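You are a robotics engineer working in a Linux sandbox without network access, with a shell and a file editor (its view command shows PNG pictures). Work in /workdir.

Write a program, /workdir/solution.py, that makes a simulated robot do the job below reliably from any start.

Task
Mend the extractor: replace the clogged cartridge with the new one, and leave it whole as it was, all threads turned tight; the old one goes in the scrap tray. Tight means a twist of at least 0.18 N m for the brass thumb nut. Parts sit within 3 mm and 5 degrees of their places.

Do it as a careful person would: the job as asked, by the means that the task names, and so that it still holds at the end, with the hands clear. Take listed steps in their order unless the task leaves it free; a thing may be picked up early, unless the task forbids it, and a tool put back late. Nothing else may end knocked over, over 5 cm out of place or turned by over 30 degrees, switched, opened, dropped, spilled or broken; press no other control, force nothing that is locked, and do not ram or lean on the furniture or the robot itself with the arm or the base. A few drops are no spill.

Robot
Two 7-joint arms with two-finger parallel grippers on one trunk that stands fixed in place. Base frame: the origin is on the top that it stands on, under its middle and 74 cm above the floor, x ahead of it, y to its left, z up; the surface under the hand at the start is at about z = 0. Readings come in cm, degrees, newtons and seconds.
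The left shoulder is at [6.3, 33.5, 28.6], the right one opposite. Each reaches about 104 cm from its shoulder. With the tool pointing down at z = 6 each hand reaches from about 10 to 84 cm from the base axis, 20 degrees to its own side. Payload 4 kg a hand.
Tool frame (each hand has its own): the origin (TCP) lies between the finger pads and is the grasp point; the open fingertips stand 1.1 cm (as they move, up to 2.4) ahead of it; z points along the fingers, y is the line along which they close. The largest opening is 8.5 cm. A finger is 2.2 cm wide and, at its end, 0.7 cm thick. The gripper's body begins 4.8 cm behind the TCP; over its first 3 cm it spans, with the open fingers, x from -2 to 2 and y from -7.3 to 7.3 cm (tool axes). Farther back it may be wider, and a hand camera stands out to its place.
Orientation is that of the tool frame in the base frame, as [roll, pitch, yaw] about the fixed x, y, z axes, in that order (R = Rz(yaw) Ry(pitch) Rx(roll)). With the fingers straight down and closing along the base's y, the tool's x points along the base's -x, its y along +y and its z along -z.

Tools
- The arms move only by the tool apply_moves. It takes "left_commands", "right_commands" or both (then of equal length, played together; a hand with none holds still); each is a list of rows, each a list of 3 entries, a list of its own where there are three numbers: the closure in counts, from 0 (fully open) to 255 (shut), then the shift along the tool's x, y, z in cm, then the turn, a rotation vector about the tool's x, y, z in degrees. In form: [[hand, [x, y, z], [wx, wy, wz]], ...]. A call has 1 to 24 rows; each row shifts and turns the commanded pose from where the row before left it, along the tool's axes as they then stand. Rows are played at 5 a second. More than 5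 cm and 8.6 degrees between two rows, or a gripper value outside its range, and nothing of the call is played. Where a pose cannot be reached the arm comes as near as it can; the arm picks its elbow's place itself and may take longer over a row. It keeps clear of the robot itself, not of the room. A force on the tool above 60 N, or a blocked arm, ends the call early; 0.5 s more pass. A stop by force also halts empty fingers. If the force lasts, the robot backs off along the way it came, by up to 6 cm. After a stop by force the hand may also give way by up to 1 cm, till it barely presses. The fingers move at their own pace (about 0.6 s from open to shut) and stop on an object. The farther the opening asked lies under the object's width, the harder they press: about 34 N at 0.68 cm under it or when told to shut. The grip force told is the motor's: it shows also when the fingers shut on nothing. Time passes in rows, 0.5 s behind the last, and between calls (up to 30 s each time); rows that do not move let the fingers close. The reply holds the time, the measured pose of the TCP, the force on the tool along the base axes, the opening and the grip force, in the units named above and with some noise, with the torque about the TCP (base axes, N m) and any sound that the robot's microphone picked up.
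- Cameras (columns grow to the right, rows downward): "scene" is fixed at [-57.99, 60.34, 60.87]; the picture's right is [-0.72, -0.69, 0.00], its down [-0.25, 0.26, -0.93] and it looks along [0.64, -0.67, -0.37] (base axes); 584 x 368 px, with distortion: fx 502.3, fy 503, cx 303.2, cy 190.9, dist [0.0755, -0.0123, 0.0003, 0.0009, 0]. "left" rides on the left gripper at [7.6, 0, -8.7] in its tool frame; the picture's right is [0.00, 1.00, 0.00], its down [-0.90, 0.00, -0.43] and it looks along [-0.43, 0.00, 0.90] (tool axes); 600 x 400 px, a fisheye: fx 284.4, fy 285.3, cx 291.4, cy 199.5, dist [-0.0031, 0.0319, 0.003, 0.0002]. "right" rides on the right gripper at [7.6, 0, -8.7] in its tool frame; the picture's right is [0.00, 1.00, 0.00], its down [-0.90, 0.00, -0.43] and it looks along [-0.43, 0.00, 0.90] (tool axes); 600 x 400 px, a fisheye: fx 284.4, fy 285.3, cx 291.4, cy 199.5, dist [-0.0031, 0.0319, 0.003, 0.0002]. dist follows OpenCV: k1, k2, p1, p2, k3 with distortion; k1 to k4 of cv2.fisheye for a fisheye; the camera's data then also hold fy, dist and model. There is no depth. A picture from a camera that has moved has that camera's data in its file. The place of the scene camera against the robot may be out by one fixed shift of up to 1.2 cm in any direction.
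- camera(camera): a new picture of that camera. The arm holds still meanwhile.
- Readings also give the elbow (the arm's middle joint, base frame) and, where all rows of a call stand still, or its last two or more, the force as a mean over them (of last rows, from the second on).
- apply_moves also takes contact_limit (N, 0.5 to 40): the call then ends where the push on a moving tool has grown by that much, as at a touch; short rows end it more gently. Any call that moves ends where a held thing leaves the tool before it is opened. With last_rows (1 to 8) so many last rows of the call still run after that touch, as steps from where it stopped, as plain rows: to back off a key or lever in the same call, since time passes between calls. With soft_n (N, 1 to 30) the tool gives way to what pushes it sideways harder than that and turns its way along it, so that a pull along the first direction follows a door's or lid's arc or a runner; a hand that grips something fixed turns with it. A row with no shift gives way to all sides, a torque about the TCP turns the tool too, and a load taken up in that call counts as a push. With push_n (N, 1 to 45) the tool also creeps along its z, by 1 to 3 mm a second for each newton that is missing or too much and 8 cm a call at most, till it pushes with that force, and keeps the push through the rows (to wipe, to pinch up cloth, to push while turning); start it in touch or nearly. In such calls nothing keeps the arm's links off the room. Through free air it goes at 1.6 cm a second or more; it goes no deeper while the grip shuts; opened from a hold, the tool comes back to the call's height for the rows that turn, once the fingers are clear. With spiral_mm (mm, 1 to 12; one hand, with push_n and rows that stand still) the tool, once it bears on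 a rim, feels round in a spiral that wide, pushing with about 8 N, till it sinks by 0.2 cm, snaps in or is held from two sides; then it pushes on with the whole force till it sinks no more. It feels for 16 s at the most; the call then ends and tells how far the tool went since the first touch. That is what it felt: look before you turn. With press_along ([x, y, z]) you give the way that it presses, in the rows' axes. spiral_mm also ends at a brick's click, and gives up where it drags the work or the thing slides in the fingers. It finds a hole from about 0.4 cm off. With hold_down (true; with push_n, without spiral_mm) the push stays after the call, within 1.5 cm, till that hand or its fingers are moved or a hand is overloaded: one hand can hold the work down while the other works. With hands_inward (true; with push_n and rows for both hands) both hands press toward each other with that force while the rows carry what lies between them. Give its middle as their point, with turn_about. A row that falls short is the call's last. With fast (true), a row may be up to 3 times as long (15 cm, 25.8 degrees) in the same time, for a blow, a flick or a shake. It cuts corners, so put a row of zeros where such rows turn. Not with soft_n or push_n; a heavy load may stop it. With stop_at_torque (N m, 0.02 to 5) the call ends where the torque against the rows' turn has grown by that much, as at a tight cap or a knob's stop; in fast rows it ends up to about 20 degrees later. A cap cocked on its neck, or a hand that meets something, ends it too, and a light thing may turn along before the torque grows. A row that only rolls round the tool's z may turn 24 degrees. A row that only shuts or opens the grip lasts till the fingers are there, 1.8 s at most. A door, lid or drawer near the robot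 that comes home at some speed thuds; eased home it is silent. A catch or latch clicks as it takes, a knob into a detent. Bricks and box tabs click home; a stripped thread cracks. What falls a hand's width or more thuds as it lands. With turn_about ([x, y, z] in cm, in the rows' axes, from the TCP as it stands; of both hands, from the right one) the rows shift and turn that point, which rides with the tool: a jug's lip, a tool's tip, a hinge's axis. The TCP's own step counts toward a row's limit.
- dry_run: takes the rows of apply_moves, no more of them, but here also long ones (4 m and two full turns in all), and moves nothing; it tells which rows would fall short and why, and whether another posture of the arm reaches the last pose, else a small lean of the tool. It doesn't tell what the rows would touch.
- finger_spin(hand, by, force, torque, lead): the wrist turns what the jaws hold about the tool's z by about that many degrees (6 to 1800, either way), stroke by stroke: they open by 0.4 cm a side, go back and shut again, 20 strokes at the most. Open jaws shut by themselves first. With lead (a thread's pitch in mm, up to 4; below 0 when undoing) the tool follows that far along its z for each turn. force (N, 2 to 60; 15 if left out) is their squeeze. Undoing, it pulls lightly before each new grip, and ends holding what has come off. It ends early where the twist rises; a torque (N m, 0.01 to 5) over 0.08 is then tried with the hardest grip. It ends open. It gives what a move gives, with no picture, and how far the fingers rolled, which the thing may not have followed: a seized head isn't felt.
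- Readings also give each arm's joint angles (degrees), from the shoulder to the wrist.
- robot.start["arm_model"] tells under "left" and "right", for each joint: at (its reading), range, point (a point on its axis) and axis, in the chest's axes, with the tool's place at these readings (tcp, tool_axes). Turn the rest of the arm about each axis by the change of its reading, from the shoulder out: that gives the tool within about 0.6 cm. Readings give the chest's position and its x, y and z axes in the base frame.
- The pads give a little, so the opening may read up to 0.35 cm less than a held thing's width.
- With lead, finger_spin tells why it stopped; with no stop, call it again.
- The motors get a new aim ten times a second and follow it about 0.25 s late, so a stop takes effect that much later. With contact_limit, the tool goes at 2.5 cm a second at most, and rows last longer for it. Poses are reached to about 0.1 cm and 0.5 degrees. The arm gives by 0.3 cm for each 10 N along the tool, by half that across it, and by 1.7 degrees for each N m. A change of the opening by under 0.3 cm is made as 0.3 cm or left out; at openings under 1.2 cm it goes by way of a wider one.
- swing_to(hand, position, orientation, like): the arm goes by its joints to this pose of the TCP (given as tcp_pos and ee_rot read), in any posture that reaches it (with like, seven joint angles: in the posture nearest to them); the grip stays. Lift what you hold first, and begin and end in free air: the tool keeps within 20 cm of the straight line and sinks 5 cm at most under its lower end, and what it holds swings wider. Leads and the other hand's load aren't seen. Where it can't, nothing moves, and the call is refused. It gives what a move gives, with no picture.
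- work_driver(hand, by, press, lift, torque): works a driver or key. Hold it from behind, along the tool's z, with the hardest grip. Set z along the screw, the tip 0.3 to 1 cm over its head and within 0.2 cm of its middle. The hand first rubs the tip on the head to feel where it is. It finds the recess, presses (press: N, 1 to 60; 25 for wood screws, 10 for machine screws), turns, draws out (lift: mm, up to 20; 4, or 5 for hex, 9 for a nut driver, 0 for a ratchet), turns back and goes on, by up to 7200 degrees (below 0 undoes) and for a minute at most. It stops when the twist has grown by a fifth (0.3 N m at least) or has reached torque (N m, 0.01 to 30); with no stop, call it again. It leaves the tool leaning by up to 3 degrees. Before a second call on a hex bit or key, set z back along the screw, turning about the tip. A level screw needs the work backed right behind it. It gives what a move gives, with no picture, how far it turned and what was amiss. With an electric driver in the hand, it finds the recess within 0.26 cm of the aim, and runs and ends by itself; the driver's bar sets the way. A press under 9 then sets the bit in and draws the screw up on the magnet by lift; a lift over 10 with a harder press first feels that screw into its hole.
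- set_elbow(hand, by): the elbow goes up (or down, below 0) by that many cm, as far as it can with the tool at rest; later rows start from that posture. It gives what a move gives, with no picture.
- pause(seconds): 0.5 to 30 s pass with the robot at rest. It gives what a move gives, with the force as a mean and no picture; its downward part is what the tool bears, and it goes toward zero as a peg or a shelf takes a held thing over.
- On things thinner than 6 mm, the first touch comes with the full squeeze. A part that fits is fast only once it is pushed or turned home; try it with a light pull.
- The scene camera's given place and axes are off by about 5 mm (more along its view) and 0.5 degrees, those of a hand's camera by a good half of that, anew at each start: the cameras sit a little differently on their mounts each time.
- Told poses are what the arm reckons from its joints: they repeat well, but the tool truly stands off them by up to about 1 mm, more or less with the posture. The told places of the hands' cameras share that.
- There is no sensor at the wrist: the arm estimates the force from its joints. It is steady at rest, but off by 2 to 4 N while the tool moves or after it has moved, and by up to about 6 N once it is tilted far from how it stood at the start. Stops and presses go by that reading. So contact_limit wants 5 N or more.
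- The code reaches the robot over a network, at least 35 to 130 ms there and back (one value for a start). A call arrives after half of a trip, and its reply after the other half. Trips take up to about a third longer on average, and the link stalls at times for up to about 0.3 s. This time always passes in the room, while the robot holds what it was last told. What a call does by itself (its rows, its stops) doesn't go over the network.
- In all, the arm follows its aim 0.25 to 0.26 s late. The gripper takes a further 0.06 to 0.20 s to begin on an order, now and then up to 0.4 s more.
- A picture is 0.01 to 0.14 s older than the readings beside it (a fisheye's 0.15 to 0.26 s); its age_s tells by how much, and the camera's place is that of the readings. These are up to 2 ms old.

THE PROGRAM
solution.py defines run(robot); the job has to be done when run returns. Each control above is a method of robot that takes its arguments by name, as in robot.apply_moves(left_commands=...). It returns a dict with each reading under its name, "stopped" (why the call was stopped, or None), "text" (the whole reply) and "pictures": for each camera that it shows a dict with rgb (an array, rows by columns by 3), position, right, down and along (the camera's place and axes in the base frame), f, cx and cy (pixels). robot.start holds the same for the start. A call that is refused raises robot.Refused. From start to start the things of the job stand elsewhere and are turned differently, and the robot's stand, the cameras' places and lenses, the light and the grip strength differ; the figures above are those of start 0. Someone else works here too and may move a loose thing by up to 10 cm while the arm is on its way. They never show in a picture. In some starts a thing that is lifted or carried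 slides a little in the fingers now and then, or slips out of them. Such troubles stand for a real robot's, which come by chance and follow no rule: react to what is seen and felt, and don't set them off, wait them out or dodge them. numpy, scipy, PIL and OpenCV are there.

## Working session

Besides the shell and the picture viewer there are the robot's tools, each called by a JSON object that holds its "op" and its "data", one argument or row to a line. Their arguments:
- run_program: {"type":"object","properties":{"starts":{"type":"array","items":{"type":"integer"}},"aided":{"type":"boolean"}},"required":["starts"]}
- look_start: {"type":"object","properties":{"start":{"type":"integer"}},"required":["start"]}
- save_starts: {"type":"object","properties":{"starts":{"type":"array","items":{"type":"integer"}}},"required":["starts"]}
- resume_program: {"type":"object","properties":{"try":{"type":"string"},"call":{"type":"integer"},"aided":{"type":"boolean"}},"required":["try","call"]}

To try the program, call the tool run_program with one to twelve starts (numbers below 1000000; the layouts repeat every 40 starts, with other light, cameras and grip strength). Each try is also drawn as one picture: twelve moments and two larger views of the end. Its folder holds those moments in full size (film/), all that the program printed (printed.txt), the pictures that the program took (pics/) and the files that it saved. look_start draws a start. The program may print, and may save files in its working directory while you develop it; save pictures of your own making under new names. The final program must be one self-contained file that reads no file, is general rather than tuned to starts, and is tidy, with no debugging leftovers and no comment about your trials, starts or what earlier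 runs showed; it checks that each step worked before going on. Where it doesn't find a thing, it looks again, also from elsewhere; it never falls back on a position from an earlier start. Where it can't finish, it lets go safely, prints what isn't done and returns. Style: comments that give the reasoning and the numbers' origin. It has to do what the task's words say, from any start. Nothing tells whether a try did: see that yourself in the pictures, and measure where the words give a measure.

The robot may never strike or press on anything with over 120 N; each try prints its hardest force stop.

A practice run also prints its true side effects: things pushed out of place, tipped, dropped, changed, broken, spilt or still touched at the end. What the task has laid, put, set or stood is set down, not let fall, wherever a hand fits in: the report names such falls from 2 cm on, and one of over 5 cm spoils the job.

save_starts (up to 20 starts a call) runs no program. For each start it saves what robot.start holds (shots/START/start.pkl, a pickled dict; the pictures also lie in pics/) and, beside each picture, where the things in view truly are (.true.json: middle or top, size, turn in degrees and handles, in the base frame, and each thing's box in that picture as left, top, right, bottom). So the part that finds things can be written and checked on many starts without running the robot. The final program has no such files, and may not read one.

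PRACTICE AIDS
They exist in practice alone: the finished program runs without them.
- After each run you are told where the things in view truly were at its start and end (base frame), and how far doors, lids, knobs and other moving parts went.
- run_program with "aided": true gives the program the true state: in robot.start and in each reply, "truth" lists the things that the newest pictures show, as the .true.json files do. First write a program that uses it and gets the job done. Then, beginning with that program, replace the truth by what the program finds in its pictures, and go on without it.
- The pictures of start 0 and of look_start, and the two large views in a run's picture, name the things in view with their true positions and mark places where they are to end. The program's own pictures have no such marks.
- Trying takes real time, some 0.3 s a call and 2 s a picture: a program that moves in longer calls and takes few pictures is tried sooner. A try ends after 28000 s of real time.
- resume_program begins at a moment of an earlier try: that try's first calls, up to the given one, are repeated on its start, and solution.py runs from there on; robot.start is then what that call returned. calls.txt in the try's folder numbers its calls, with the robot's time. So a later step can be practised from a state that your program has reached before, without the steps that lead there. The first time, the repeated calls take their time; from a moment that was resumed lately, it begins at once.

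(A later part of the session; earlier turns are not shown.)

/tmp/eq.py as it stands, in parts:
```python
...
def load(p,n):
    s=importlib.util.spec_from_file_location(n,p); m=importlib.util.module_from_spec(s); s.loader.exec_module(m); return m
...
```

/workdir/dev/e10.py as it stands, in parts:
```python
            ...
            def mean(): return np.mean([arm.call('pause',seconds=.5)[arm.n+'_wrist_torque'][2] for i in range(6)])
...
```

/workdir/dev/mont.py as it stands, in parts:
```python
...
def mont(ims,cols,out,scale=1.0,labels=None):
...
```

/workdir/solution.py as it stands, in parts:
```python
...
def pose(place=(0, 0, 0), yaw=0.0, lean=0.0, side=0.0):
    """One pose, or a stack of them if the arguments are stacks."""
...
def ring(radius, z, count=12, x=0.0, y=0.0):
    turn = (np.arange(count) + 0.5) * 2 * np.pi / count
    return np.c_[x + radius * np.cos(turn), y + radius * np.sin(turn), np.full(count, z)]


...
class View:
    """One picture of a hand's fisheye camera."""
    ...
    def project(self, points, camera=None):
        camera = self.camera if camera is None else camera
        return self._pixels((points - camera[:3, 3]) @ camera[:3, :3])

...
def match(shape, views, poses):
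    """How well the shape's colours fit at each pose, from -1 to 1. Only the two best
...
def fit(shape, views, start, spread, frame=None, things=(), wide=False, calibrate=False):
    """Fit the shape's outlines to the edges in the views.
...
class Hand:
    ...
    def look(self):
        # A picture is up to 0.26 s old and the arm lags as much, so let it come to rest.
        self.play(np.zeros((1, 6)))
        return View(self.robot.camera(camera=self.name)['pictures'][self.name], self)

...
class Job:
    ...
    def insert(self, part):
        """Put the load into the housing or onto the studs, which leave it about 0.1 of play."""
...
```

{"op": "run_program", "data": {
  "starts": [1003,2046,3128,4210,5331,6413,7534,8615,9736,10818,11939,13022],
  "aided": false
}}

```text
start 1003: the program ran to its end; ended at 1575 s after 944 calls; force stops 0; side effects: none; picture: runs/030_start1003/film.png
truly, at the start (base frame, cm): new cartridge middle [19.5, 29.6, 1.5], turned 173.0 degrees; blue prefilter middle [25.0, 10.0, 4.5], turned -90.0 degrees; black grille middle [25.0, 10.0, 6.9], turned -90.0 degrees; brass thumb nut middle [25.0, 19.2, 7.0], turned -90.0 degrees; brass thumb nut middle [25.0, 0.8, 7.0], turned -90.0 degrees; scrap tray top [25.6, -28.8, 0.4], turned -90.0 degrees; red paint jar middle [45.0, 46.0, 5.1], turned -74.0 degrees; orange paint jar middle [63.0, 43.0, 5.1], turned -110.0 degrees; leaflet middle [51.9, 8.8, 13.3], turned -80.0 degrees; dried pour middle [58.0, 65.0, 0.9], turned -95.0 degrees; purple paint jar middle [35.0, 71.0, 5.1], turned -100.0 degrees; blue paint jar middle [63.0, -21.0, 5.1], turned -106.0 degrees; scrap tray middle [25.6, -28.8, 1.5], turned -90.0 degrees
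truly, at the end (base frame, cm): blue prefilter middle [25.0, 10.0, 4.5], turned -90.0 degrees; black grille middle [25.0, 10.1, 6.9], turned -90.0 degrees; brass thumb nut middle [25.0, 19.2, 6.9], turned -169.0 degrees; brass thumb nut middle [25.0, 0.8, 6.9], turned -136.0 degrees; clogged cartridge middle [25.6, -28.8, 1.9], turned -112.0 degrees; scrap tray top [25.6, -28.8, 0.4], turned -90.0 degrees; yellow paint jar middle [18.0, -52.0, 5.1], turned -85.0 degrees; green paint jar middle [33.0, -50.0, 5.1], turned -79.0 degrees; red paint jar middle [45.0, 46.0, 5.1], turned -74.0 degrees; leaflet middle [51.9, 8.8, 13.3], turned -80.0 degrees; scrap tray middle [25.6, -28.8, 1.5], turned -90.0 degrees; orange paint jar middle [63.0, 43.0, 5.1], turned -110.0 degrees
done: find the things
done: put the first nut on the table
done: put the second nut on the table
done: put the grille on the table
done: put the prefilter on the table
done: put the old cartridge in the scrap tray
done: put the new cartridge in its place
done: put the prefilter in its place
done: put the grille in its place
the first nut bears a twist of 0.49 N m
done: put the first nut in its place
the second nut bears a twist of 0.44 N m
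done: put the second nut in its place
done: see that the old cartridge is still in the tray

start 2046: the program ran to its end; ended at 1557 s after 915 calls; force stops 0; side effects: none; picture: runs/030_start2046/film.png
truly, at the start (base frame, cm): new cartridge middle [23.6, 41.5, 1.5], turned -88.0 degrees; blue prefilter middle [35.0, 20.0, 4.5], turned -90.0 degrees; black grille middle [35.0, 20.0, 6.9], turned -90.0 degrees; brass thumb nut middle [35.0, 29.2, 7.0], turned -90.0 degrees; brass thumb nut middle [35.0, 10.8, 7.0], turned -90.0 degrees; scrap tray top [18.6, -14.8, 0.4], turned -63.0 degrees; red paint jar middle [55.0, 56.0, 5.1], turned -74.0 degrees; orange paint jar middle [73.0, 53.0, 5.1], turned -110.0 degrees; leaflet middle [59.8, 23.6, 13.3], turned -77.0 degrees; purple paint jar middle [45.0, 81.0, 5.1], turned -100.0 degrees; scrap tray middle [18.6, -14.8, 1.5], turned -63.0 degrees; dried pour middle [68.0, 75.0, 0.9], turned -95.0 degrees; blue paint jar middle [29.0, 82.0, 5.1], turned -102.0 degrees
truly, at the end (base frame, cm): blue prefilter middle [35.0, 20.0, 4.5], turned -90.0 degrees; black grille middle [35.0, 20.0, 6.9], turned -90.0 degrees; brass thumb nut middle [35.0, 29.2, 6.9], turned -106.0 degrees; brass thumb nut middle [35.0, 10.8, 6.9], turned -101.0 degrees; clogged cartridge middle [18.7, -14.8, 1.9], turned -139.0 degrees; scrap tray top [18.6, -14.8, 0.4], turned -63.0 degrees; yellow paint jar middle [28.0, -42.0, 5.1], turned -85.0 degrees; green paint jar middle [43.0, -40.0, 5.1], turned -79.0 degrees; leaflet middle [59.8, 23.6, 13.3], turned -77.0 degrees; red paint jar middle [55.0, 56.0, 5.1], turned -74.0 degrees
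done: find the things
done: put the first nut on the table
done: put the second nut on the table
done: put the grille on the table
done: put the prefilter on the table
done: put the old cartridge in the scrap tray
done: put the new cartridge in its place
done: put the prefilter in its place
done: put the grille in its place
the first nut bears a twist of 0.45 N m
done: put the first nut in its place
the second nut bears a twist of 0.37 N m
done: put the second nut in its place
done: see that the old cartridge is still in the tray

start 3128: the program ran to its end; ended at 1449 s after 900 calls; force stops 0; side effects: none; picture: runs/030_start3128/film.png
truly, at the start (base frame, cm): new cartridge middle [21.2, 20.7, 1.5], turned 33.0 degrees; blue prefilter middle [30.0, -25.0, 4.5], turned -90.0 degrees; black grille middle [30.0, -25.0, 6.9], turned -90.0 degrees; brass thumb nut middle [30.0, -15.8, 7.0], turned -90.0 degrees; brass thumb nut middle [30.0, -34.2, 7.0], turned -90.0 degrees; scrap tray top [20.2, -55.7, 0.4], turned -122.0 degrees; leaflet middle [50.8, -17.2, 13.3], turned -89.0 degrees; red paint jar middle [50.0, 11.0, 5.1], turned -74.0 degrees; scrap tray middle [20.2, -55.7, 1.5], turned -122.0 degrees; orange paint jar middle [68.0, 8.0, 5.1], turned -110.0 degrees; green paint jar middle [38.0, -85.0, 5.1], turned -79.0 degrees; blue paint jar middle [68.0, -56.0, 5.1], turned -106.0 degrees
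truly, at the end (base frame, cm): new cartridge middle [30.0, -24.9, 1.9], turned -22.0 degrees; blue prefilter middle [30.0, -25.0, 4.5], turned -90.0 degrees; black grille middle [30.0, -25.0, 6.9], turned -90.0 degrees; brass thumb nut middle [30.0, -15.8, 6.9], turned -152.0 degrees; brass thumb nut middle [30.0, -34.2, 6.9], turned -161.0 degrees; clogged cartridge middle [20.3, -55.7, 1.9], turned -166.0 degrees; scrap tray top [20.2, -55.7, 0.4], turned -122.0 degrees; blue paint jar middle [24.0, 37.0, 5.1], turned -102.0 degrees; purple paint jar middle [40.0, 36.0, 5.1], turned -100.0 degrees; leaflet middle [50.8, -17.2, 13.3], turned -89.0 degrees; scrap tray middle [20.2, -55.7, 1.5], turned -122.0 degrees
done: find the things
done: put the first nut on the table
done: put the second nut on the table
done: put the grille on the table
done: put the prefilter on the table
done: put the old cartridge in the scrap tray
done: put the new cartridge in its place
done: put the prefilter in its place
done: put the grille in its place
the first nut bears a twist of 0.27 N m
done: put the first nut in its place
the second nut bears a twist of 0.40 N m
done: put the second nut in its place
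done: see that the old cartridge is still in the tray

start 4210: the program ran to its end; ended at 1463 s after 903 calls; force stops 0; side effects: none; picture: runs/030_start4210/film.png
truly, at the start (base frame, cm): new cartridge middle [34.7, 11.0, 1.5], turned -130.0 degrees; blue prefilter middle [35.0, -30.0, 4.5], turned -90.0 degrees; black grille middle [35.0, -30.0, 6.9], turned -90.0 degrees; brass thumb nut middle [35.0, -20.8, 7.0], turned -90.0 degrees; brass thumb nut middle [35.0, -39.2, 7.0], turned -90.0 degrees; scrap tray top [23.5, -55.7, 0.4], turned -99.0 degrees; red paint jar middle [55.0, 6.0, 5.1], turned -74.0 degrees; orange paint jar middle [73.0, 3.0, 5.1], turned -110.0 degrees; leaflet middle [68.4, -29.6, 13.3], turned -88.0 degrees; scrap tray middle [23.5, -55.7, 1.5], turned -99.0 degrees; dried pour middle [68.0, 25.0, 0.9], turned -95.0 degrees
truly, at the end (base frame, cm): new cartridge middle [35.0, -30.0, 1.9], turned 179.0 degrees; blue prefilter middle [35.0, -30.0, 4.5], turned -89.0 degrees; black grille middle [35.0, -30.0, 6.9], turned -90.0 degrees; brass thumb nut middle [35.0, -20.8, 6.9], turned -58.0 degrees; brass thumb nut middle [35.0, -39.2, 6.9], turned -139.0 degrees; clogged cartridge middle [23.5, -55.6, 1.9], turned -148.0 degrees; scrap tray top [23.5, -55.7, 0.4], turned -99.0 degrees; blue paint jar middle [29.0, 32.0, 5.1], turned -102.0 degrees; purple paint jar middle [45.0, 31.0, 5.1], turned -100.0 degrees; scrap tray middle [23.5, -55.7, 1.5], turned -99.0 degrees; leaflet middle [68.4, -29.6, 13.3], turned -88.0 degrees
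done: find the things
done: put the first nut on the table
done: put the second nut on the table
done: put the grille on the table
done: put the prefilter on the table
done: put the old cartridge in the scrap tray
done: put the new cartridge in its place
done: put the prefilter in its place
done: put the grille in its place
the first nut bears a twist of 0.59 N m
done: put the first nut in its place
the second nut bears a twist of 0.50 N m
done: put the second nut in its place
done: see that the old cartridge is still in the tray

start 5331: the program ran to its end; ended at 1576 s after 929 calls; force stops 0; side effects: none; picture: runs/030_start5331/film.png
truly, at the start (base frame, cm): new cartridge middle [24.4, 37.0, 1.5], turned -145.0 degrees; blue prefilter middle [20.0, 15.0, 4.5], turned -90.0 degrees; black grille middle [20.0, 15.0, 6.9], turned -90.0 degrees; brass thumb nut middle [20.0, 24.2, 7.0], turned -90.0 degrees; brass thumb nut middle [20.0, 5.8, 7.0], turned -90.0 degrees; scrap tray top [24.0, -25.3, 0.4], turned -97.0 degrees; red paint jar middle [40.0, 51.0, 5.1], turned -74.0 degrees; leaflet middle [50.9, 16.8, 13.3], turned -79.0 degrees; orange paint jar middle [58.0, 48.0, 5.1], turned -110.0 degrees; blue paint jar middle [58.0, -16.0, 5.1], turned -106.0 degrees; dried pour middle [53.0, 70.0, 0.9], turned -95.0 degrees; purple paint jar middle [30.0, 76.0, 5.1], turned -100.0 degrees; scrap tray middle [24.0, -25.3, 1.5], turned -97.0 degrees
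truly, at the end (base frame, cm): black grille middle [20.1, 15.0, 6.9], turned -90.0 degrees; brass thumb nut middle [20.0, 5.8, 6.9], turned -138.0 degrees; clogged cartridge middle [24.0, -25.3, 1.9], turned -110.0 degrees; scrap tray top [24.0, -25.3, 0.4], turned -97.0 degrees; green paint jar middle [28.0, -45.0, 5.1], turned -79.0 degrees; yellow paint jar middle [13.0, -47.0, 5.1], turned -85.0 degrees; red paint jar middle [40.0, 51.0, 5.1], turned -74.0 degrees; leaflet middle [50.9, 16.8, 13.3], turned -79.0 degrees; scrap tray middle [24.0, -25.3, 1.5], turned -97.0 degrees; orange paint jar middle [58.0, 48.0, 5.1], turned -110.0 degrees; dried pour middle [49.0, -37.0, 0.9], turned -93.0 degrees
done: find the things
done: put the first nut on the table
done: put the second nut on the table
done: put the grille on the table
done: put the prefilter on the table
done: put the old cartridge in the scrap tray
done: put the new cartridge in its place
done: put the prefilter in its place
done: put the grille in its place
the first nut bears a twist of 0.56 N m
done: put the first nut in its place
the second nut bears a twist of 0.44 N m
done: put the second nut in its place
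done: see that the old cartridge is still in the tray

start 6413: the program ran to its end; ended at 1514 s after 919 calls; force stops 0; side effects: none; picture: runs/030_start6413/film.png
truly, at the start (base frame, cm): new cartridge middle [26.1, 8.9, 1.5], turned 115.0 degrees; blue prefilter middle [35.0, -30.0, 4.5], turned -90.0 degrees; black grille middle [35.0, -30.0, 6.9], turned -90.0 degrees; brass thumb nut middle [35.0, -20.8, 7.0], turned -90.0 degrees; brass thumb nut middle [35.0, -39.2, 7.0], turned -90.0 degrees; scrap tray top [30.9, -56.9, 0.4], turned -51.0 degrees; scrap tray middle [30.9, -56.9, 1.5], turned -51.0 degrees; red paint jar middle [55.0, 6.0, 5.1], turned -74.0 degrees; leaflet middle [65.6, -29.8, 13.3], turned -85.0 degrees; orange paint jar middle [73.0, 3.0, 5.1], turned -110.0 degrees
truly, at the end (base frame, cm): new cartridge middle [34.9, -30.0, 1.9], turned 56.0 degrees; blue prefilter middle [35.0, -30.0, 4.5], turned -91.0 degrees; black grille middle [35.1, -30.0, 6.9], turned -90.0 degrees; brass thumb nut middle [35.0, -20.8, 6.9], turned -141.0 degrees; brass thumb nut middle [35.0, -39.2, 6.9], turned -166.0 degrees; clogged cartridge middle [30.9, -56.9, 1.9], turned -140.0 degrees; scrap tray top [30.9, -56.9, 0.4], turned -51.0 degrees; blue paint jar middle [29.0, 32.0, 5.1], turned -102.0 degrees; purple paint jar middle [45.0, 31.0, 5.1], turned -100.0 degrees; scrap tray middle [30.9, -56.9, 1.5], turned -51.0 degrees; leaflet middle [65.6, -29.8, 13.3], turned -85.0 degrees
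done: find the things
done: put the first nut on the table
searching for the second nut
done: put the second nut on the table
done: put the grille on the table
done: put the prefilter on the table
done: put the old cartridge in the scrap tray
done: put the new cartridge in its place
done: put the prefilter in its place
done: put the grille in its place
the first nut bears a twist of 0.52 N m
done: put the first nut in its place
the second nut bears a twist of 0.44 N m
done: put the second nut in its place
done: see that the old cartridge is still in the tray

start 7534: the program ran to its end; ended at 1513 s after 946 calls; force stops 0; side effects: none; picture: runs/030_start7534/film.png
truly, at the start (base frame, cm): new cartridge middle [30.7, 53.5, 1.5], turned -114.0 degrees; blue prefilter middle [35.0, 15.0, 4.5], turned -90.0 degrees; black grille middle [35.0, 15.0, 6.9], turned -90.0 degrees; brass thumb nut middle [35.0, 24.2, 7.0], turned -90.0 degrees; brass thumb nut middle [35.0, 5.8, 7.0], turned -90.0 degrees; scrap tray top [37.1, -25.3, 0.4], turned -127.0 degrees; red paint jar middle [55.0, 51.0, 5.1], turned -74.0 degrees; leaflet middle [56.4, 16.0, 13.3], turned -93.0 degrees; scrap tray middle [37.1, -25.3, 1.5], turned -127.0 degrees; purple paint jar middle [45.0, 76.0, 5.1], turned -100.0 degrees; orange paint jar middle [73.0, 48.0, 5.1], turned -110.0 degrees; blue paint jar middle [29.0, 77.0, 5.1], turned -102.0 degrees
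truly, at the end (base frame, cm): blue prefilter middle [35.0, 15.0, 4.5], turned -90.0 degrees; black grille middle [35.0, 15.0, 6.9], turned -90.0 degrees; brass thumb nut middle [35.0, 24.2, 6.9], turned -168.0 degrees; brass thumb nut middle [35.0, 5.8, 6.9], turned -165.0 degrees; clogged cartridge middle [37.1, -25.3, 1.9], turned -120.0 degrees; scrap tray top [37.1, -25.3, 0.4], turned -127.0 degrees; yellow paint jar middle [28.0, -47.0, 5.1], turned -85.0 degrees; green paint jar middle [43.0, -45.0, 5.1], turned -79.0 degrees; leaflet middle [56.4, 16.0, 13.3], turned -93.0 degrees; red paint jar middle [55.0, 51.0, 5.1], turned -74.0 degrees; scrap tray middle [37.1, -25.3, 1.5], turned -127.0 degrees
done: find the things
done: put the first nut on the table
done: put the second nut on the table
done: put the grille on the table
done: put the prefilter on the table
done: put the old cartridge in the scrap tray
done: put the new cartridge in its place
done: put the prefilter in its place
done: put the grille in its place
the first nut bears a twist of 0.31 N m
done: put the first nut in its place
the second nut bears a twist of 0.38 N m
done: put the second nut in its place
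done: see that the old cartridge is still in the tray

start 8615: the program ran to its end; ended at 1576 s after 935 calls; force stops 0; side effects: none; picture: runs/030_start8615/film.png
truly, at the start (base frame, cm): new cartridge middle [29.8, 44.6, 1.5], turned 30.0 degrees; blue prefilter middle [30.0, 15.0, 4.5], turned -90.0 degrees; black grille middle [30.0, 15.0, 6.9], turned -90.0 degrees; brass thumb nut middle [30.0, 24.2, 7.0], turned -90.0 degrees; brass thumb nut middle [30.0, 5.8, 7.0], turned -90.0 degrees; scrap tray top [24.0, -19.0, 0.4], turned -116.0 degrees; red paint jar middle [50.0, 51.0, 5.1], turned -74.0 degrees; leaflet middle [50.2, 23.2, 13.3], turned -89.0 degrees; purple paint jar middle [40.0, 76.0, 5.1], turned -100.0 degrees; blue paint jar middle [24.0, 77.0, 5.1], turned -102.0 degrees; scrap tray middle [24.0, -19.0, 1.5], turned -116.0 degrees; orange paint jar middle [68.0, 48.0, 5.1], turned -110.0 degrees
truly, at the end (base frame, cm): blue prefilter middle [30.0, 15.0, 4.5], turned -90.0 degrees; black grille middle [30.0, 15.0, 6.9], turned -90.0 degrees; brass thumb nut middle [30.0, 24.2, 6.9], turned -176.0 degrees; brass thumb nut middle [30.0, 5.8, 6.9], turned -164.0 degrees; clogged cartridge middle [24.0, -19.0, 1.9], turned -121.0 degrees; scrap tray top [24.0, -19.0, 0.4], turned -116.0 degrees; yellow paint jar middle [23.0, -47.0, 5.1], turned -85.0 degrees; green paint jar middle [38.0, -45.0, 5.1], turned -79.0 degrees; leaflet middle [50.2, 23.2, 13.3], turned -89.0 degrees; red paint jar middle [50.0, 51.0, 5.1], turned -74.0 degrees; scrap tray middle [24.0, -19.0, 1.5], turned -116.0 degrees
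done: find the things
done: put the first nut on the table
done: put the second nut on the table
done: put the grille on the table
done: put the prefilter on the table
done: put the old cartridge in the scrap tray
done: put the new cartridge in its place
done: put the prefilter in its place
done: put the grille in its place
the first nut slipped out of the fingers
searching for the first nut
the first nut bears a twist of 0.50 N m
done: put the first nut in its place
the second nut bears a twist of 0.45 N m
done: put the second nut in its place
done: see that the old cartridge is still in the tray

start 9736: the program ran to its end; ended at 1537 s after 931 calls; force stops 0; side effects: none; picture: runs/030_start9736/film.png
truly, at the start (base frame, cm): new cartridge middle [22.5, 3.1, 1.5], turned -49.0 degrees; blue prefilter middle [30.0, -25.0, 4.5], turned -90.0 degrees; black grille middle [30.0, -25.0, 6.9], turned -90.0 degrees; brass thumb nut middle [30.0, -15.8, 7.0], turned -90.0 degrees; brass thumb nut middle [30.0, -34.2, 7.0], turned -90.0 degrees; scrap tray top [19.6, -51.2, 0.4], turned -86.0 degrees; red paint jar middle [50.0, 11.0, 5.1], turned -74.0 degrees; orange paint jar middle [68.0, 8.0, 5.1], turned -110.0 degrees; leaflet middle [52.4, -26.6, 13.3], turned -82.0 degrees; blue paint jar middle [68.0, -56.0, 5.1], turned -106.0 degrees; scrap tray middle [19.6, -51.2, 1.5], turned -86.0 degrees
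truly, at the end (base frame, cm): blue prefilter middle [30.0, -25.0, 4.5], turned -84.0 degrees; black grille middle [30.0, -25.0, 6.9], turned -90.0 degrees; brass thumb nut middle [30.0, -15.8, 6.9], turned -160.0 degrees; brass thumb nut middle [30.0, -34.2, 6.9], turned -161.0 degrees; clogged cartridge middle [19.7, -51.2, 1.9], turned -161.0 degrees; scrap tray top [19.6, -51.2, 0.4], turned -86.0 degrees; blue paint jar middle [24.0, 37.0, 5.1], turned -102.0 degrees; purple paint jar middle [40.0, 36.0, 5.1], turned -100.0 degrees; leaflet middle [52.4, -26.6, 13.3], turned -82.0 degrees; scrap tray middle [19.6, -51.2, 1.5], turned -86.0 degrees
done: find the things
done: put the first nut on the table
done: put the second nut on the table
done: put the grille on the table
done: put the prefilter on the table
done: put the old cartridge in the scrap tray
done: put the new cartridge in its place
done: put the prefilter in its place
done: put the grille in its place
the first nut bears a twist of 0.36 N m
done: put the first nut in its place
the second nut bears a twist of 0.39 N m
done: put the second nut in its place
done: see that the old cartridge is still in the tray

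start 10818: the program ran to its end; ended at 1650 s after 986 calls; force stops 0; side effects: none; picture: runs/030_start10818/film.png
truly, at the start (base frame, cm): new cartridge middle [18.3, 5.5, 1.5], turned -26.0 degrees; blue prefilter middle [30.0, -25.0, 4.5], turned -90.0 degrees; black grille middle [30.0, -25.0, 6.9], turned -90.0 degrees; brass thumb nut middle [30.0, -15.8, 7.0], turned -90.0 degrees; brass thumb nut middle [30.0, -34.2, 7.0], turned -90.0 degrees; scrap tray top [11.0, -60.7, 0.4], turned -121.0 degrees; red paint jar middle [50.0, 11.0, 5.1], turned -74.0 degrees; orange paint jar middle [68.0, 8.0, 5.1], turned -110.0 degrees; blue paint jar middle [68.0, -56.0, 5.1], turned -106.0 degrees; leaflet middle [57.0, -27.0, 13.3], turned -79.0 degrees; dried pour middle [59.0, -77.0, 0.9], turned -93.0 degrees; green paint jar middle [38.0, -85.0, 5.1], turned -79.0 degrees; dried pour middle [63.0, 30.0, 0.9], turned -95.0 degrees
truly, at the end (base frame, cm): blue prefilter middle [30.0, -25.1, 4.5], turned -67.0 degrees; black grille middle [30.0, -25.1, 6.9], turned -90.0 degrees; brass thumb nut middle [30.0, -15.8, 6.9], turned -161.0 degrees; brass thumb nut middle [30.0, -34.2, 6.9], turned -169.0 degrees; clogged cartridge middle [11.1, -60.9, 1.9], turned 172.0 degrees; scrap tray top [11.0, -60.7, 0.4], turned -121.0 degrees; blue paint jar middle [24.0, 37.0, 5.1], turned -102.0 degrees; purple paint jar middle [40.0, 36.0, 5.1], turned -100.0 degrees; leaflet middle [57.0, -27.0, 13.3], turned -79.0 degrees; red paint jar middle [50.0, 11.0, 5.1], turned -74.0 degrees
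done: find the things
done: put the first nut on the table
searching for the second nut
done: put the second nut on the table
done: put the grille on the table
done: put the prefilter on the table
done: put the old cartridge in the scrap tray
the new cartridge is no longer where it was
searching for the new cartridge
done: put the new cartridge in its place
done: put the prefilter in its place
done: put the grille in its place
the first nut bears a twist of 0.34 N m
done: put the first nut in its place
the second nut bears a twist of 0.37 N m
done: put the second nut in its place
done: see that the old cartridge is still in the tray

start 11939: the program ran to its end; ended at 1620 s after 981 calls; force stops 0; side effects: none; picture: runs/030_start11939/film.png
truly, at the start (base frame, cm): new cartridge middle [24.0, 49.9, 1.5], turned -116.0 degrees; blue prefilter middle [25.0, 20.0, 4.5], turned -90.0 degrees; black grille middle [25.0, 20.0, 6.9], turned -90.0 degrees; brass thumb nut middle [25.0, 29.2, 7.0], turned -90.0 degrees; brass thumb nut middle [25.0, 10.8, 7.0], turned -90.0 degrees; scrap tray top [17.4, -8.5, 0.4], turned -72.0 degrees; leaflet middle [49.1, 21.0, 13.3], turned -98.0 degrees; red paint jar middle [45.0, 56.0, 5.1], turned -74.0 degrees; scrap tray middle [17.4, -8.5, 1.5], turned -72.0 degrees; blue paint jar middle [63.0, -11.0, 5.1], turned -106.0 degrees; orange paint jar middle [63.0, 53.0, 5.1], turned -110.0 degrees
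truly, at the end (base frame, cm): new cartridge middle [25.1, 20.0, 1.9], turned 167.0 degrees; blue prefilter middle [25.0, 20.0, 4.5], turned -90.0 degrees; black grille middle [25.0, 20.1, 6.9], turned -90.0 degrees; brass thumb nut middle [25.0, 29.2, 6.9], turned -166.0 degrees; brass thumb nut middle [25.0, 10.8, 6.9], turned -176.0 degrees; clogged cartridge middle [17.3, -8.3, 1.9], turned -95.0 degrees; scrap tray top [17.4, -8.5, 0.4], turned -72.0 degrees; green paint jar middle [33.0, -40.0, 5.1], turned -79.0 degrees; yellow paint jar middle [18.0, -42.0, 5.1], turned -85.0 degrees; red paint jar middle [45.0, 56.0, 5.1], turned -74.0 degrees; blue paint jar middle [19.0, 82.0, 5.1], turned -102.0 degrees; dried pour middle [54.0, -32.0, 0.9], turned -93.0 degrees; purple paint jar middle [35.0, 81.0, 5.1], turned -100.0 degrees; scrap tray middle [17.4, -8.5, 1.5], turned -72.0 degrees
done: find the things
done: put the first nut on the table
done: put the second nut on the table
done: put the grille on the table
done: put the prefilter on the table
done: put the old cartridge in the scrap tray
done: put the new cartridge in its place
done: put the prefilter in its place
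done: put the grille in its place
the first nut bears a twist of 0.32 N m
done: put the first nut in its place
the second nut bears a twist of 0.44 N m
done: put the second nut in its place
done: see that the old cartridge is still in the tray

start 13022: the program ran to its end; ended at 1743 s after 1073 calls; force stops 0; side effects: none; picture: runs/030_start13022/film.png
truly, at the start (base frame, cm): new cartridge middle [26.0, 30.7, 1.5], turned -22.0 degrees; blue prefilter middle [25.0, 5.0, 4.5], turned -90.0 degrees; black grille middle [25.0, 5.0, 6.9], turned -90.0 degrees; brass thumb nut middle [25.0, 14.2, 7.0], turned -90.0 degrees; brass thumb nut middle [25.0, -4.2, 7.0], turned -90.0 degrees; scrap tray top [21.1, -27.5, 0.4], turned -89.0 degrees; red paint jar middle [45.0, 41.0, 5.1], turned -74.0 degrees; orange paint jar middle [63.0, 38.0, 5.1], turned -110.0 degrees; leaflet middle [53.6, 8.0, 13.3], turned -106.0 degrees; dried pour middle [58.0, 60.0, 0.9], turned -95.0 degrees; purple paint jar middle [35.0, 66.0, 5.1], turned -100.0 degrees; scrap tray middle [21.1, -27.5, 1.5], turned -89.0 degrees; blue paint jar middle [63.0, -26.0, 5.1], turned -106.0 degrees
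truly, at the end (base frame, cm): black grille middle [25.0, 5.0, 6.9], turned -90.0 degrees; brass thumb nut middle [25.0, 14.2, 6.9], turned -106.0 degrees; brass thumb nut middle [25.0, -4.2, 6.9], turned -111.0 degrees; clogged cartridge middle [21.0, -27.6, 1.9], turned -106.0 degrees; scrap tray top [21.1, -27.5, 0.4], turned -89.0 degrees; yellow paint jar middle [18.0, -57.0, 5.1], turned -85.0 degrees; green paint jar middle [33.0, -55.0, 5.1], turned -79.0 degrees; red paint jar middle [45.0, 41.0, 5.1], turned -74.0 degrees; leaflet middle [53.6, 8.0, 13.3], turned -106.0 degrees; scrap tray middle [21.1, -27.5, 1.5], turned -89.0 degrees; orange paint jar middle [63.0, 38.0, 5.1], turned -110.0 degrees; purple paint jar middle [35.0, 66.0, 5.1], turned -100.0 degrees
done: find the things
done: put the first nut on the table
done: put the second nut on the table
done: put the grille on the table
done: put the prefilter on the table
done: put the old cartridge in the scrap tray
done: put the new cartridge in its place
done: put the prefilter in its place
done: put the grille in its place
the first nut slipped out of the fingers
searching for the first nut
searching for the first nut
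searching for the first nut
the first nut bears a twist of 0.47 N m
done: put the first nut in its place
the second nut bears a twist of 0.44 N m
done: put the second nut in its place
done: see that the old cartridge is still in the tray
```

View /workdir/runs/030_start13022/film.png

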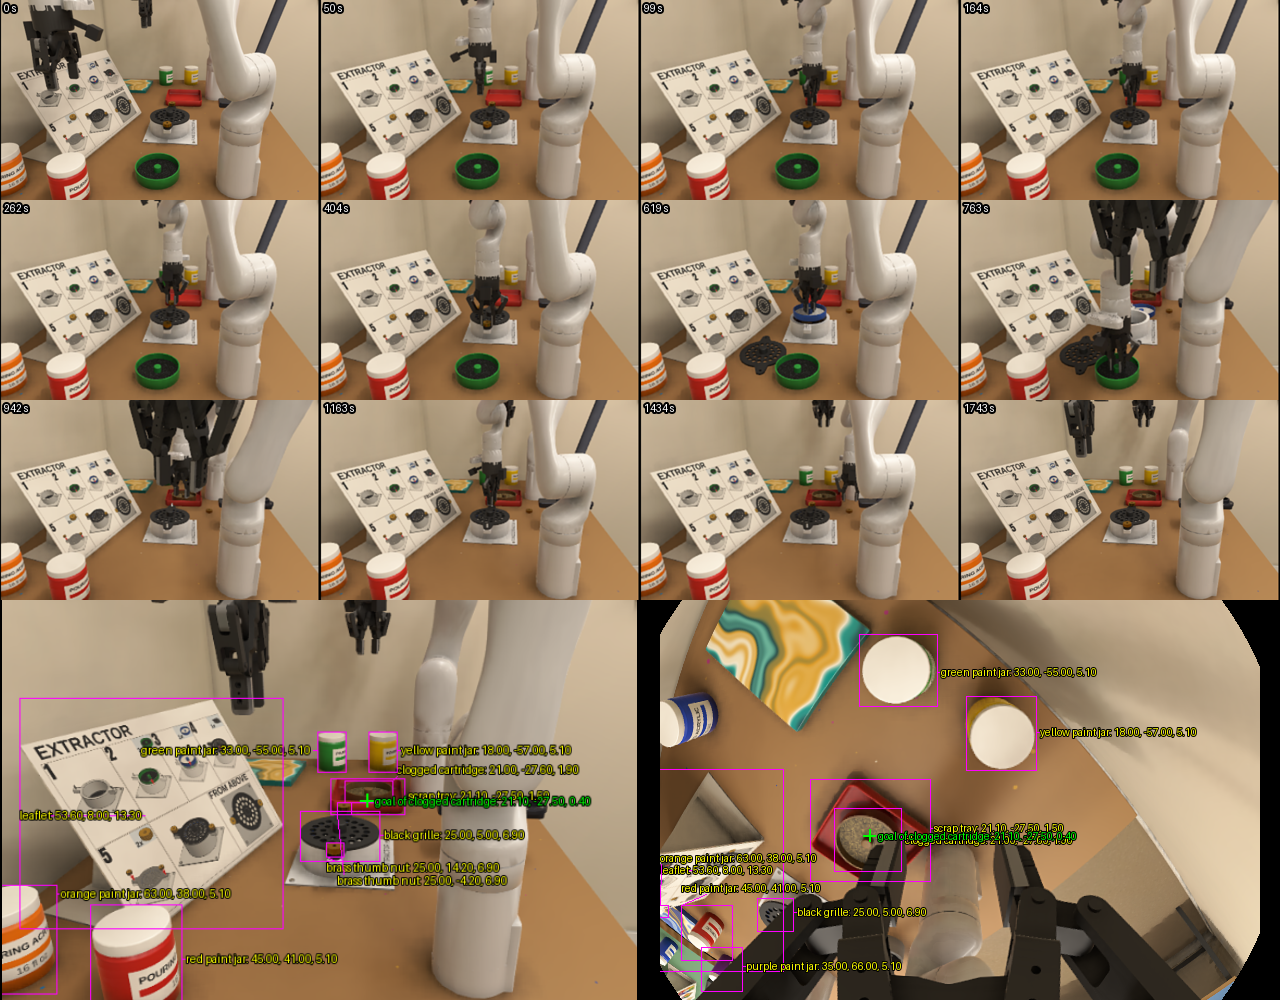

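```bash
cd /workdir && cp solution.py /tmp/solution_030.py && ls runs/030_start13022 runs/030_start13022/film; ls runs/030_start13022/pics | tail -4; ls runs/030_start13022/pics | wc -l; tail -12 runs/030_start13022/calls.txt | cut -c1-200; cat dev/mont.py
```

```text
runs/030_start13022:
calls.txt
film
film.png
pics
printed.txt
solution.py

runs/030_start13022/film:
00_0s.png
01_50s.png
02_99s.png
03_164s.png
04_262s.png
05_404s.png
06_619s.png
07_763s.png
08_942s.png
09_1163s.png
10_1434s.png
11_1743s.png
952_left.json
952_left.png
958_left.json
958_left.png
202
1062 1728.1 s apply_moves
1063 1728.1 s camera
1064 1732.4 s apply_moves
1065 1733.1 s apply_moves
1066 1733.9 s apply_moves
1067 1734.0 s camera
1068 1734.9 s apply_moves
1069 1735.6 s apply_moves
1070 1736.4 s apply_moves
1071 1736.5 s camera
1072 1738.1 s apply_moves
1073 1742.6 s apply_moves
import sys,cv2,numpy as np
def mont(ims,cols,out,scale=1.0,labels=None):
    h=max(i.shape[0] for i in ims); w=max(i.shape[1] for i in ims)
    rows=(len(ims)+cols-1)//cols
    M=np.zeros((rows*h,cols*w,3),np.uint8)
    for k,i in enumerate(ims):
        i=i.copy()
        if labels: cv2.putText(i,str(labels[k]),(5,22),0,0.7,(0,255,255),2)
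        M[k//cols*h:k//cols*h+i.shape[0],k%cols*w:k%cols*w+i.shape[1]]=i
    M=cv2.resize(M,None,fx=scale,fy=scale,interpolation=cv2.INTER_AREA if scale<1 else cv2.INTER_CUBIC)
    cv2.imwrite(out,M)
if __name__=='__main__':
    out,cols,scale=sys.argv[1],int(sys.argv[2]),float(sys.argv[3])
    fs=sys.argv[4:]
    mont([cv2.imread(f) for f in fs],cols,out,scale,[f.split('/')[1][:12]+' '+f.split('/')[-1][:-4] for f in fs])
```

```bash
cd /workdir && cat > dev/endchk.py <<'EOF'
"""For each run: the last picture in which the green cartridge / blue prefilter is seen in the housing with an empty hand, and the last close look."""
import sys,glob,json,re,os,cv2,numpy as np
sys.path.insert(0,'/workdir'); sys.path.insert(0,'/workdir/dev')
import solution as S
from mont import mont
class H: opening=4.2; mount=np.eye(4)
ims=[];labs=[]
for run in sys.argv[2:]:
    start=int(run.split('start')[1].strip('/'))
    true=json.load(open(sorted(glob.glob(f'shots/{start%40}/**/*.true.json',recursive=True))[0]))
    allt=[]
    for f in glob.glob(f'shots/{start%40}/**/*.true.json',recursive=True):
        t=json.load(open(f)); allt+= t if isinstance(t,list) else next(v for v in t.values() if isinstance(v,list))
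    E=np.array(next(t['centre'] for t in allt if 'grille' in t['name']))*(1,1,0)
    files=sorted([f for f in glob.glob(run+'/pics/*.png') if 'scene' not in f],key=lambda f:int(os.path.basename(f).split('_')[0]))
    views=[]
    for f in files:
        p=json.load(open(f[:-4]+'.json')); p['rgb']=cv2.imread(f)[...,::-1]
        if np.linalg.norm(np.array(p['position'])[:2]-E[:2])>16 or p['position'][2]>36: continue
        views.append((f,S.View(p,H),p['rgb']))
    def crop(v,rgb,z):
        px=v.project(E+np.vstack([S.ring(10,z)])); c=px.mean(0); r=min(max(np.ptp(px,axis=0).max()/2,60),200)
        M=np.array([[r/110,0,c[0]-r],[0,r/110,c[1]-r]]); return cv2.warpAffine(rgb[...,::-1].copy(),M,(220,220),flags=cv2.WARP_INVERSE_MAP|cv2.INTER_LINEAR)
    out=[]
    for shape,z in ((S.NEW_CARTRIDGE,0.4),(S.PREFILTER,3.4)):
        T=S.pose(E+(0,0,z)); sc=[S.match(shape,[v],T[None])[0] for f,v,_ in views]
        lo=0 if not out else out[0]+1
        k=lo+int(np.argmax(sc[lo:])); out.append(k)
        W,q=S.fit(shape,[views[k][1]],T,(.5,.5,0,0,0,0),things=[(S.HOUSING,S.pose(E,-90))])
        ims.append(crop(views[k][1],views[k][2],z+2)); labs.append(f'{start} {os.path.basename(views[k][0]).split("_")[0]}')
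    ims.append(crop(views[-2][1],views[-2][2],6)); labs.append(f'{start} {os.path.basename(views[-2][0]).split("_")[0]}')
mont(ims,6,sys.argv[1],1.0,labs)
EOF
ls shots | wc -l; ls shots/3 shots/3/pics; python3 dev/endchk.py /tmp/end.png runs/030_start*
```

```text
40
shots/3:
pics
start.pkl

shots/3/pics:
000_left.json
000_left.png
000_left.true.json
000_right.json
000_right.png
000_right.true.json
000_scene.json
000_scene.png
000_scene.true.json
```

View /tmp/end.png

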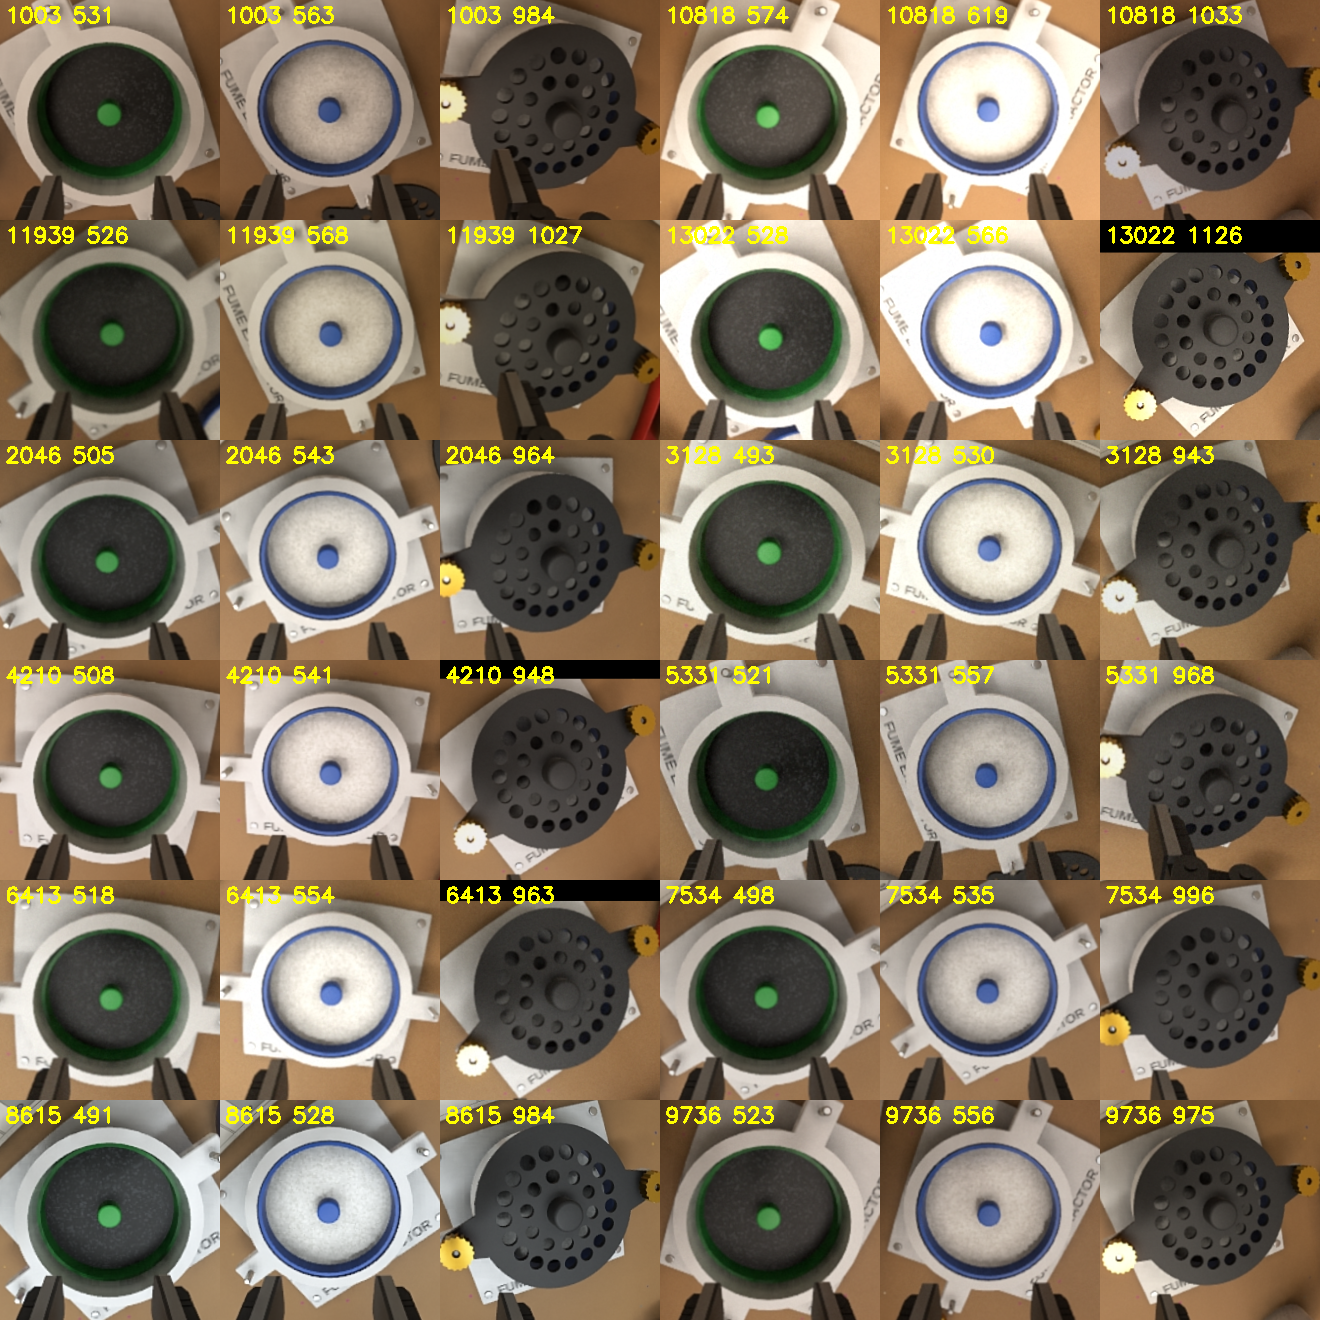

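```bash
cd /workdir && for s in 6413 10818; do echo $s; ls runs/030_start$s/pics/*.png | xargs -n1 basename | sed 's/.png//' | sort -n | tr '\n' ' '; echo; done
```

```text
6413
000_left 000_right 000_scene 006_left 012_right 016_left 019_left 025_right 029_right 037_right 042_right 047_right 052_right 056_right 061_right 200_right 204_right 214_right 218_right 223_right 227_right 231_right 236_right 240_right 244_right 248_right 368_right 372_right 382_right 386_right 390_right 397_right 402_right 411_right 415_right 419_right 427_right 431_right 440_right 444_right 448_right 453_right 462_right 467_right 478_right 482_right 486_right 490_right 497_right 503_right 518_right 522_right 526_right 533_right 539_right 554_right 558_right 562_right 570_right 575_right 587_right 591_right 595_right 604_right 609_right 775_right 779_right 783_right 787_right 791_right 798_right 803_right 963_right 967_right 971_right 976_right 981_right 
10818
000_left 000_right 000_scene 008_left 014_right 018_left 022_left 028_right 031_right 040_right 045_right 050_right 055_right 059_right 064_right 201_right 205_right 215_right 219_right 224_right 228_right 232_right 237_right 241_right 245_right 249_right 370_right 375_right 384_right 388_right 392_right 402_right 406_right 415_right 420_right 424_right 432_right 436_right 446_right 450_right 454_right 458_right 466_right 472_right 482_right 487_right 497_left 501_left 505_left 509_left 513_left 517_left 524_left 529_left 533_left 537_left 541_left 545_left 549_left 556_left 563_left 574_left 578_left 582_left 592_left 597_left 605_left 619_left 626_right 630_right 638_right 643_right 654_right 658_right 663_right 671_right 676_right 842_right 846_right 850_right 854_right 858_right 866_right 871_right 1033_right 1037_right 1041_right 1046_right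 1050_right 
```

```bash
cd /workdir && python3 dev/mont.py /tmp/m.png 3 0.7 runs/030_start6413/pics/{204,214,218,223,227,231}_right.png runs/030_start10818/pics/{205,215,219,224,228,232}_right.png
```

```text
(no output)
```

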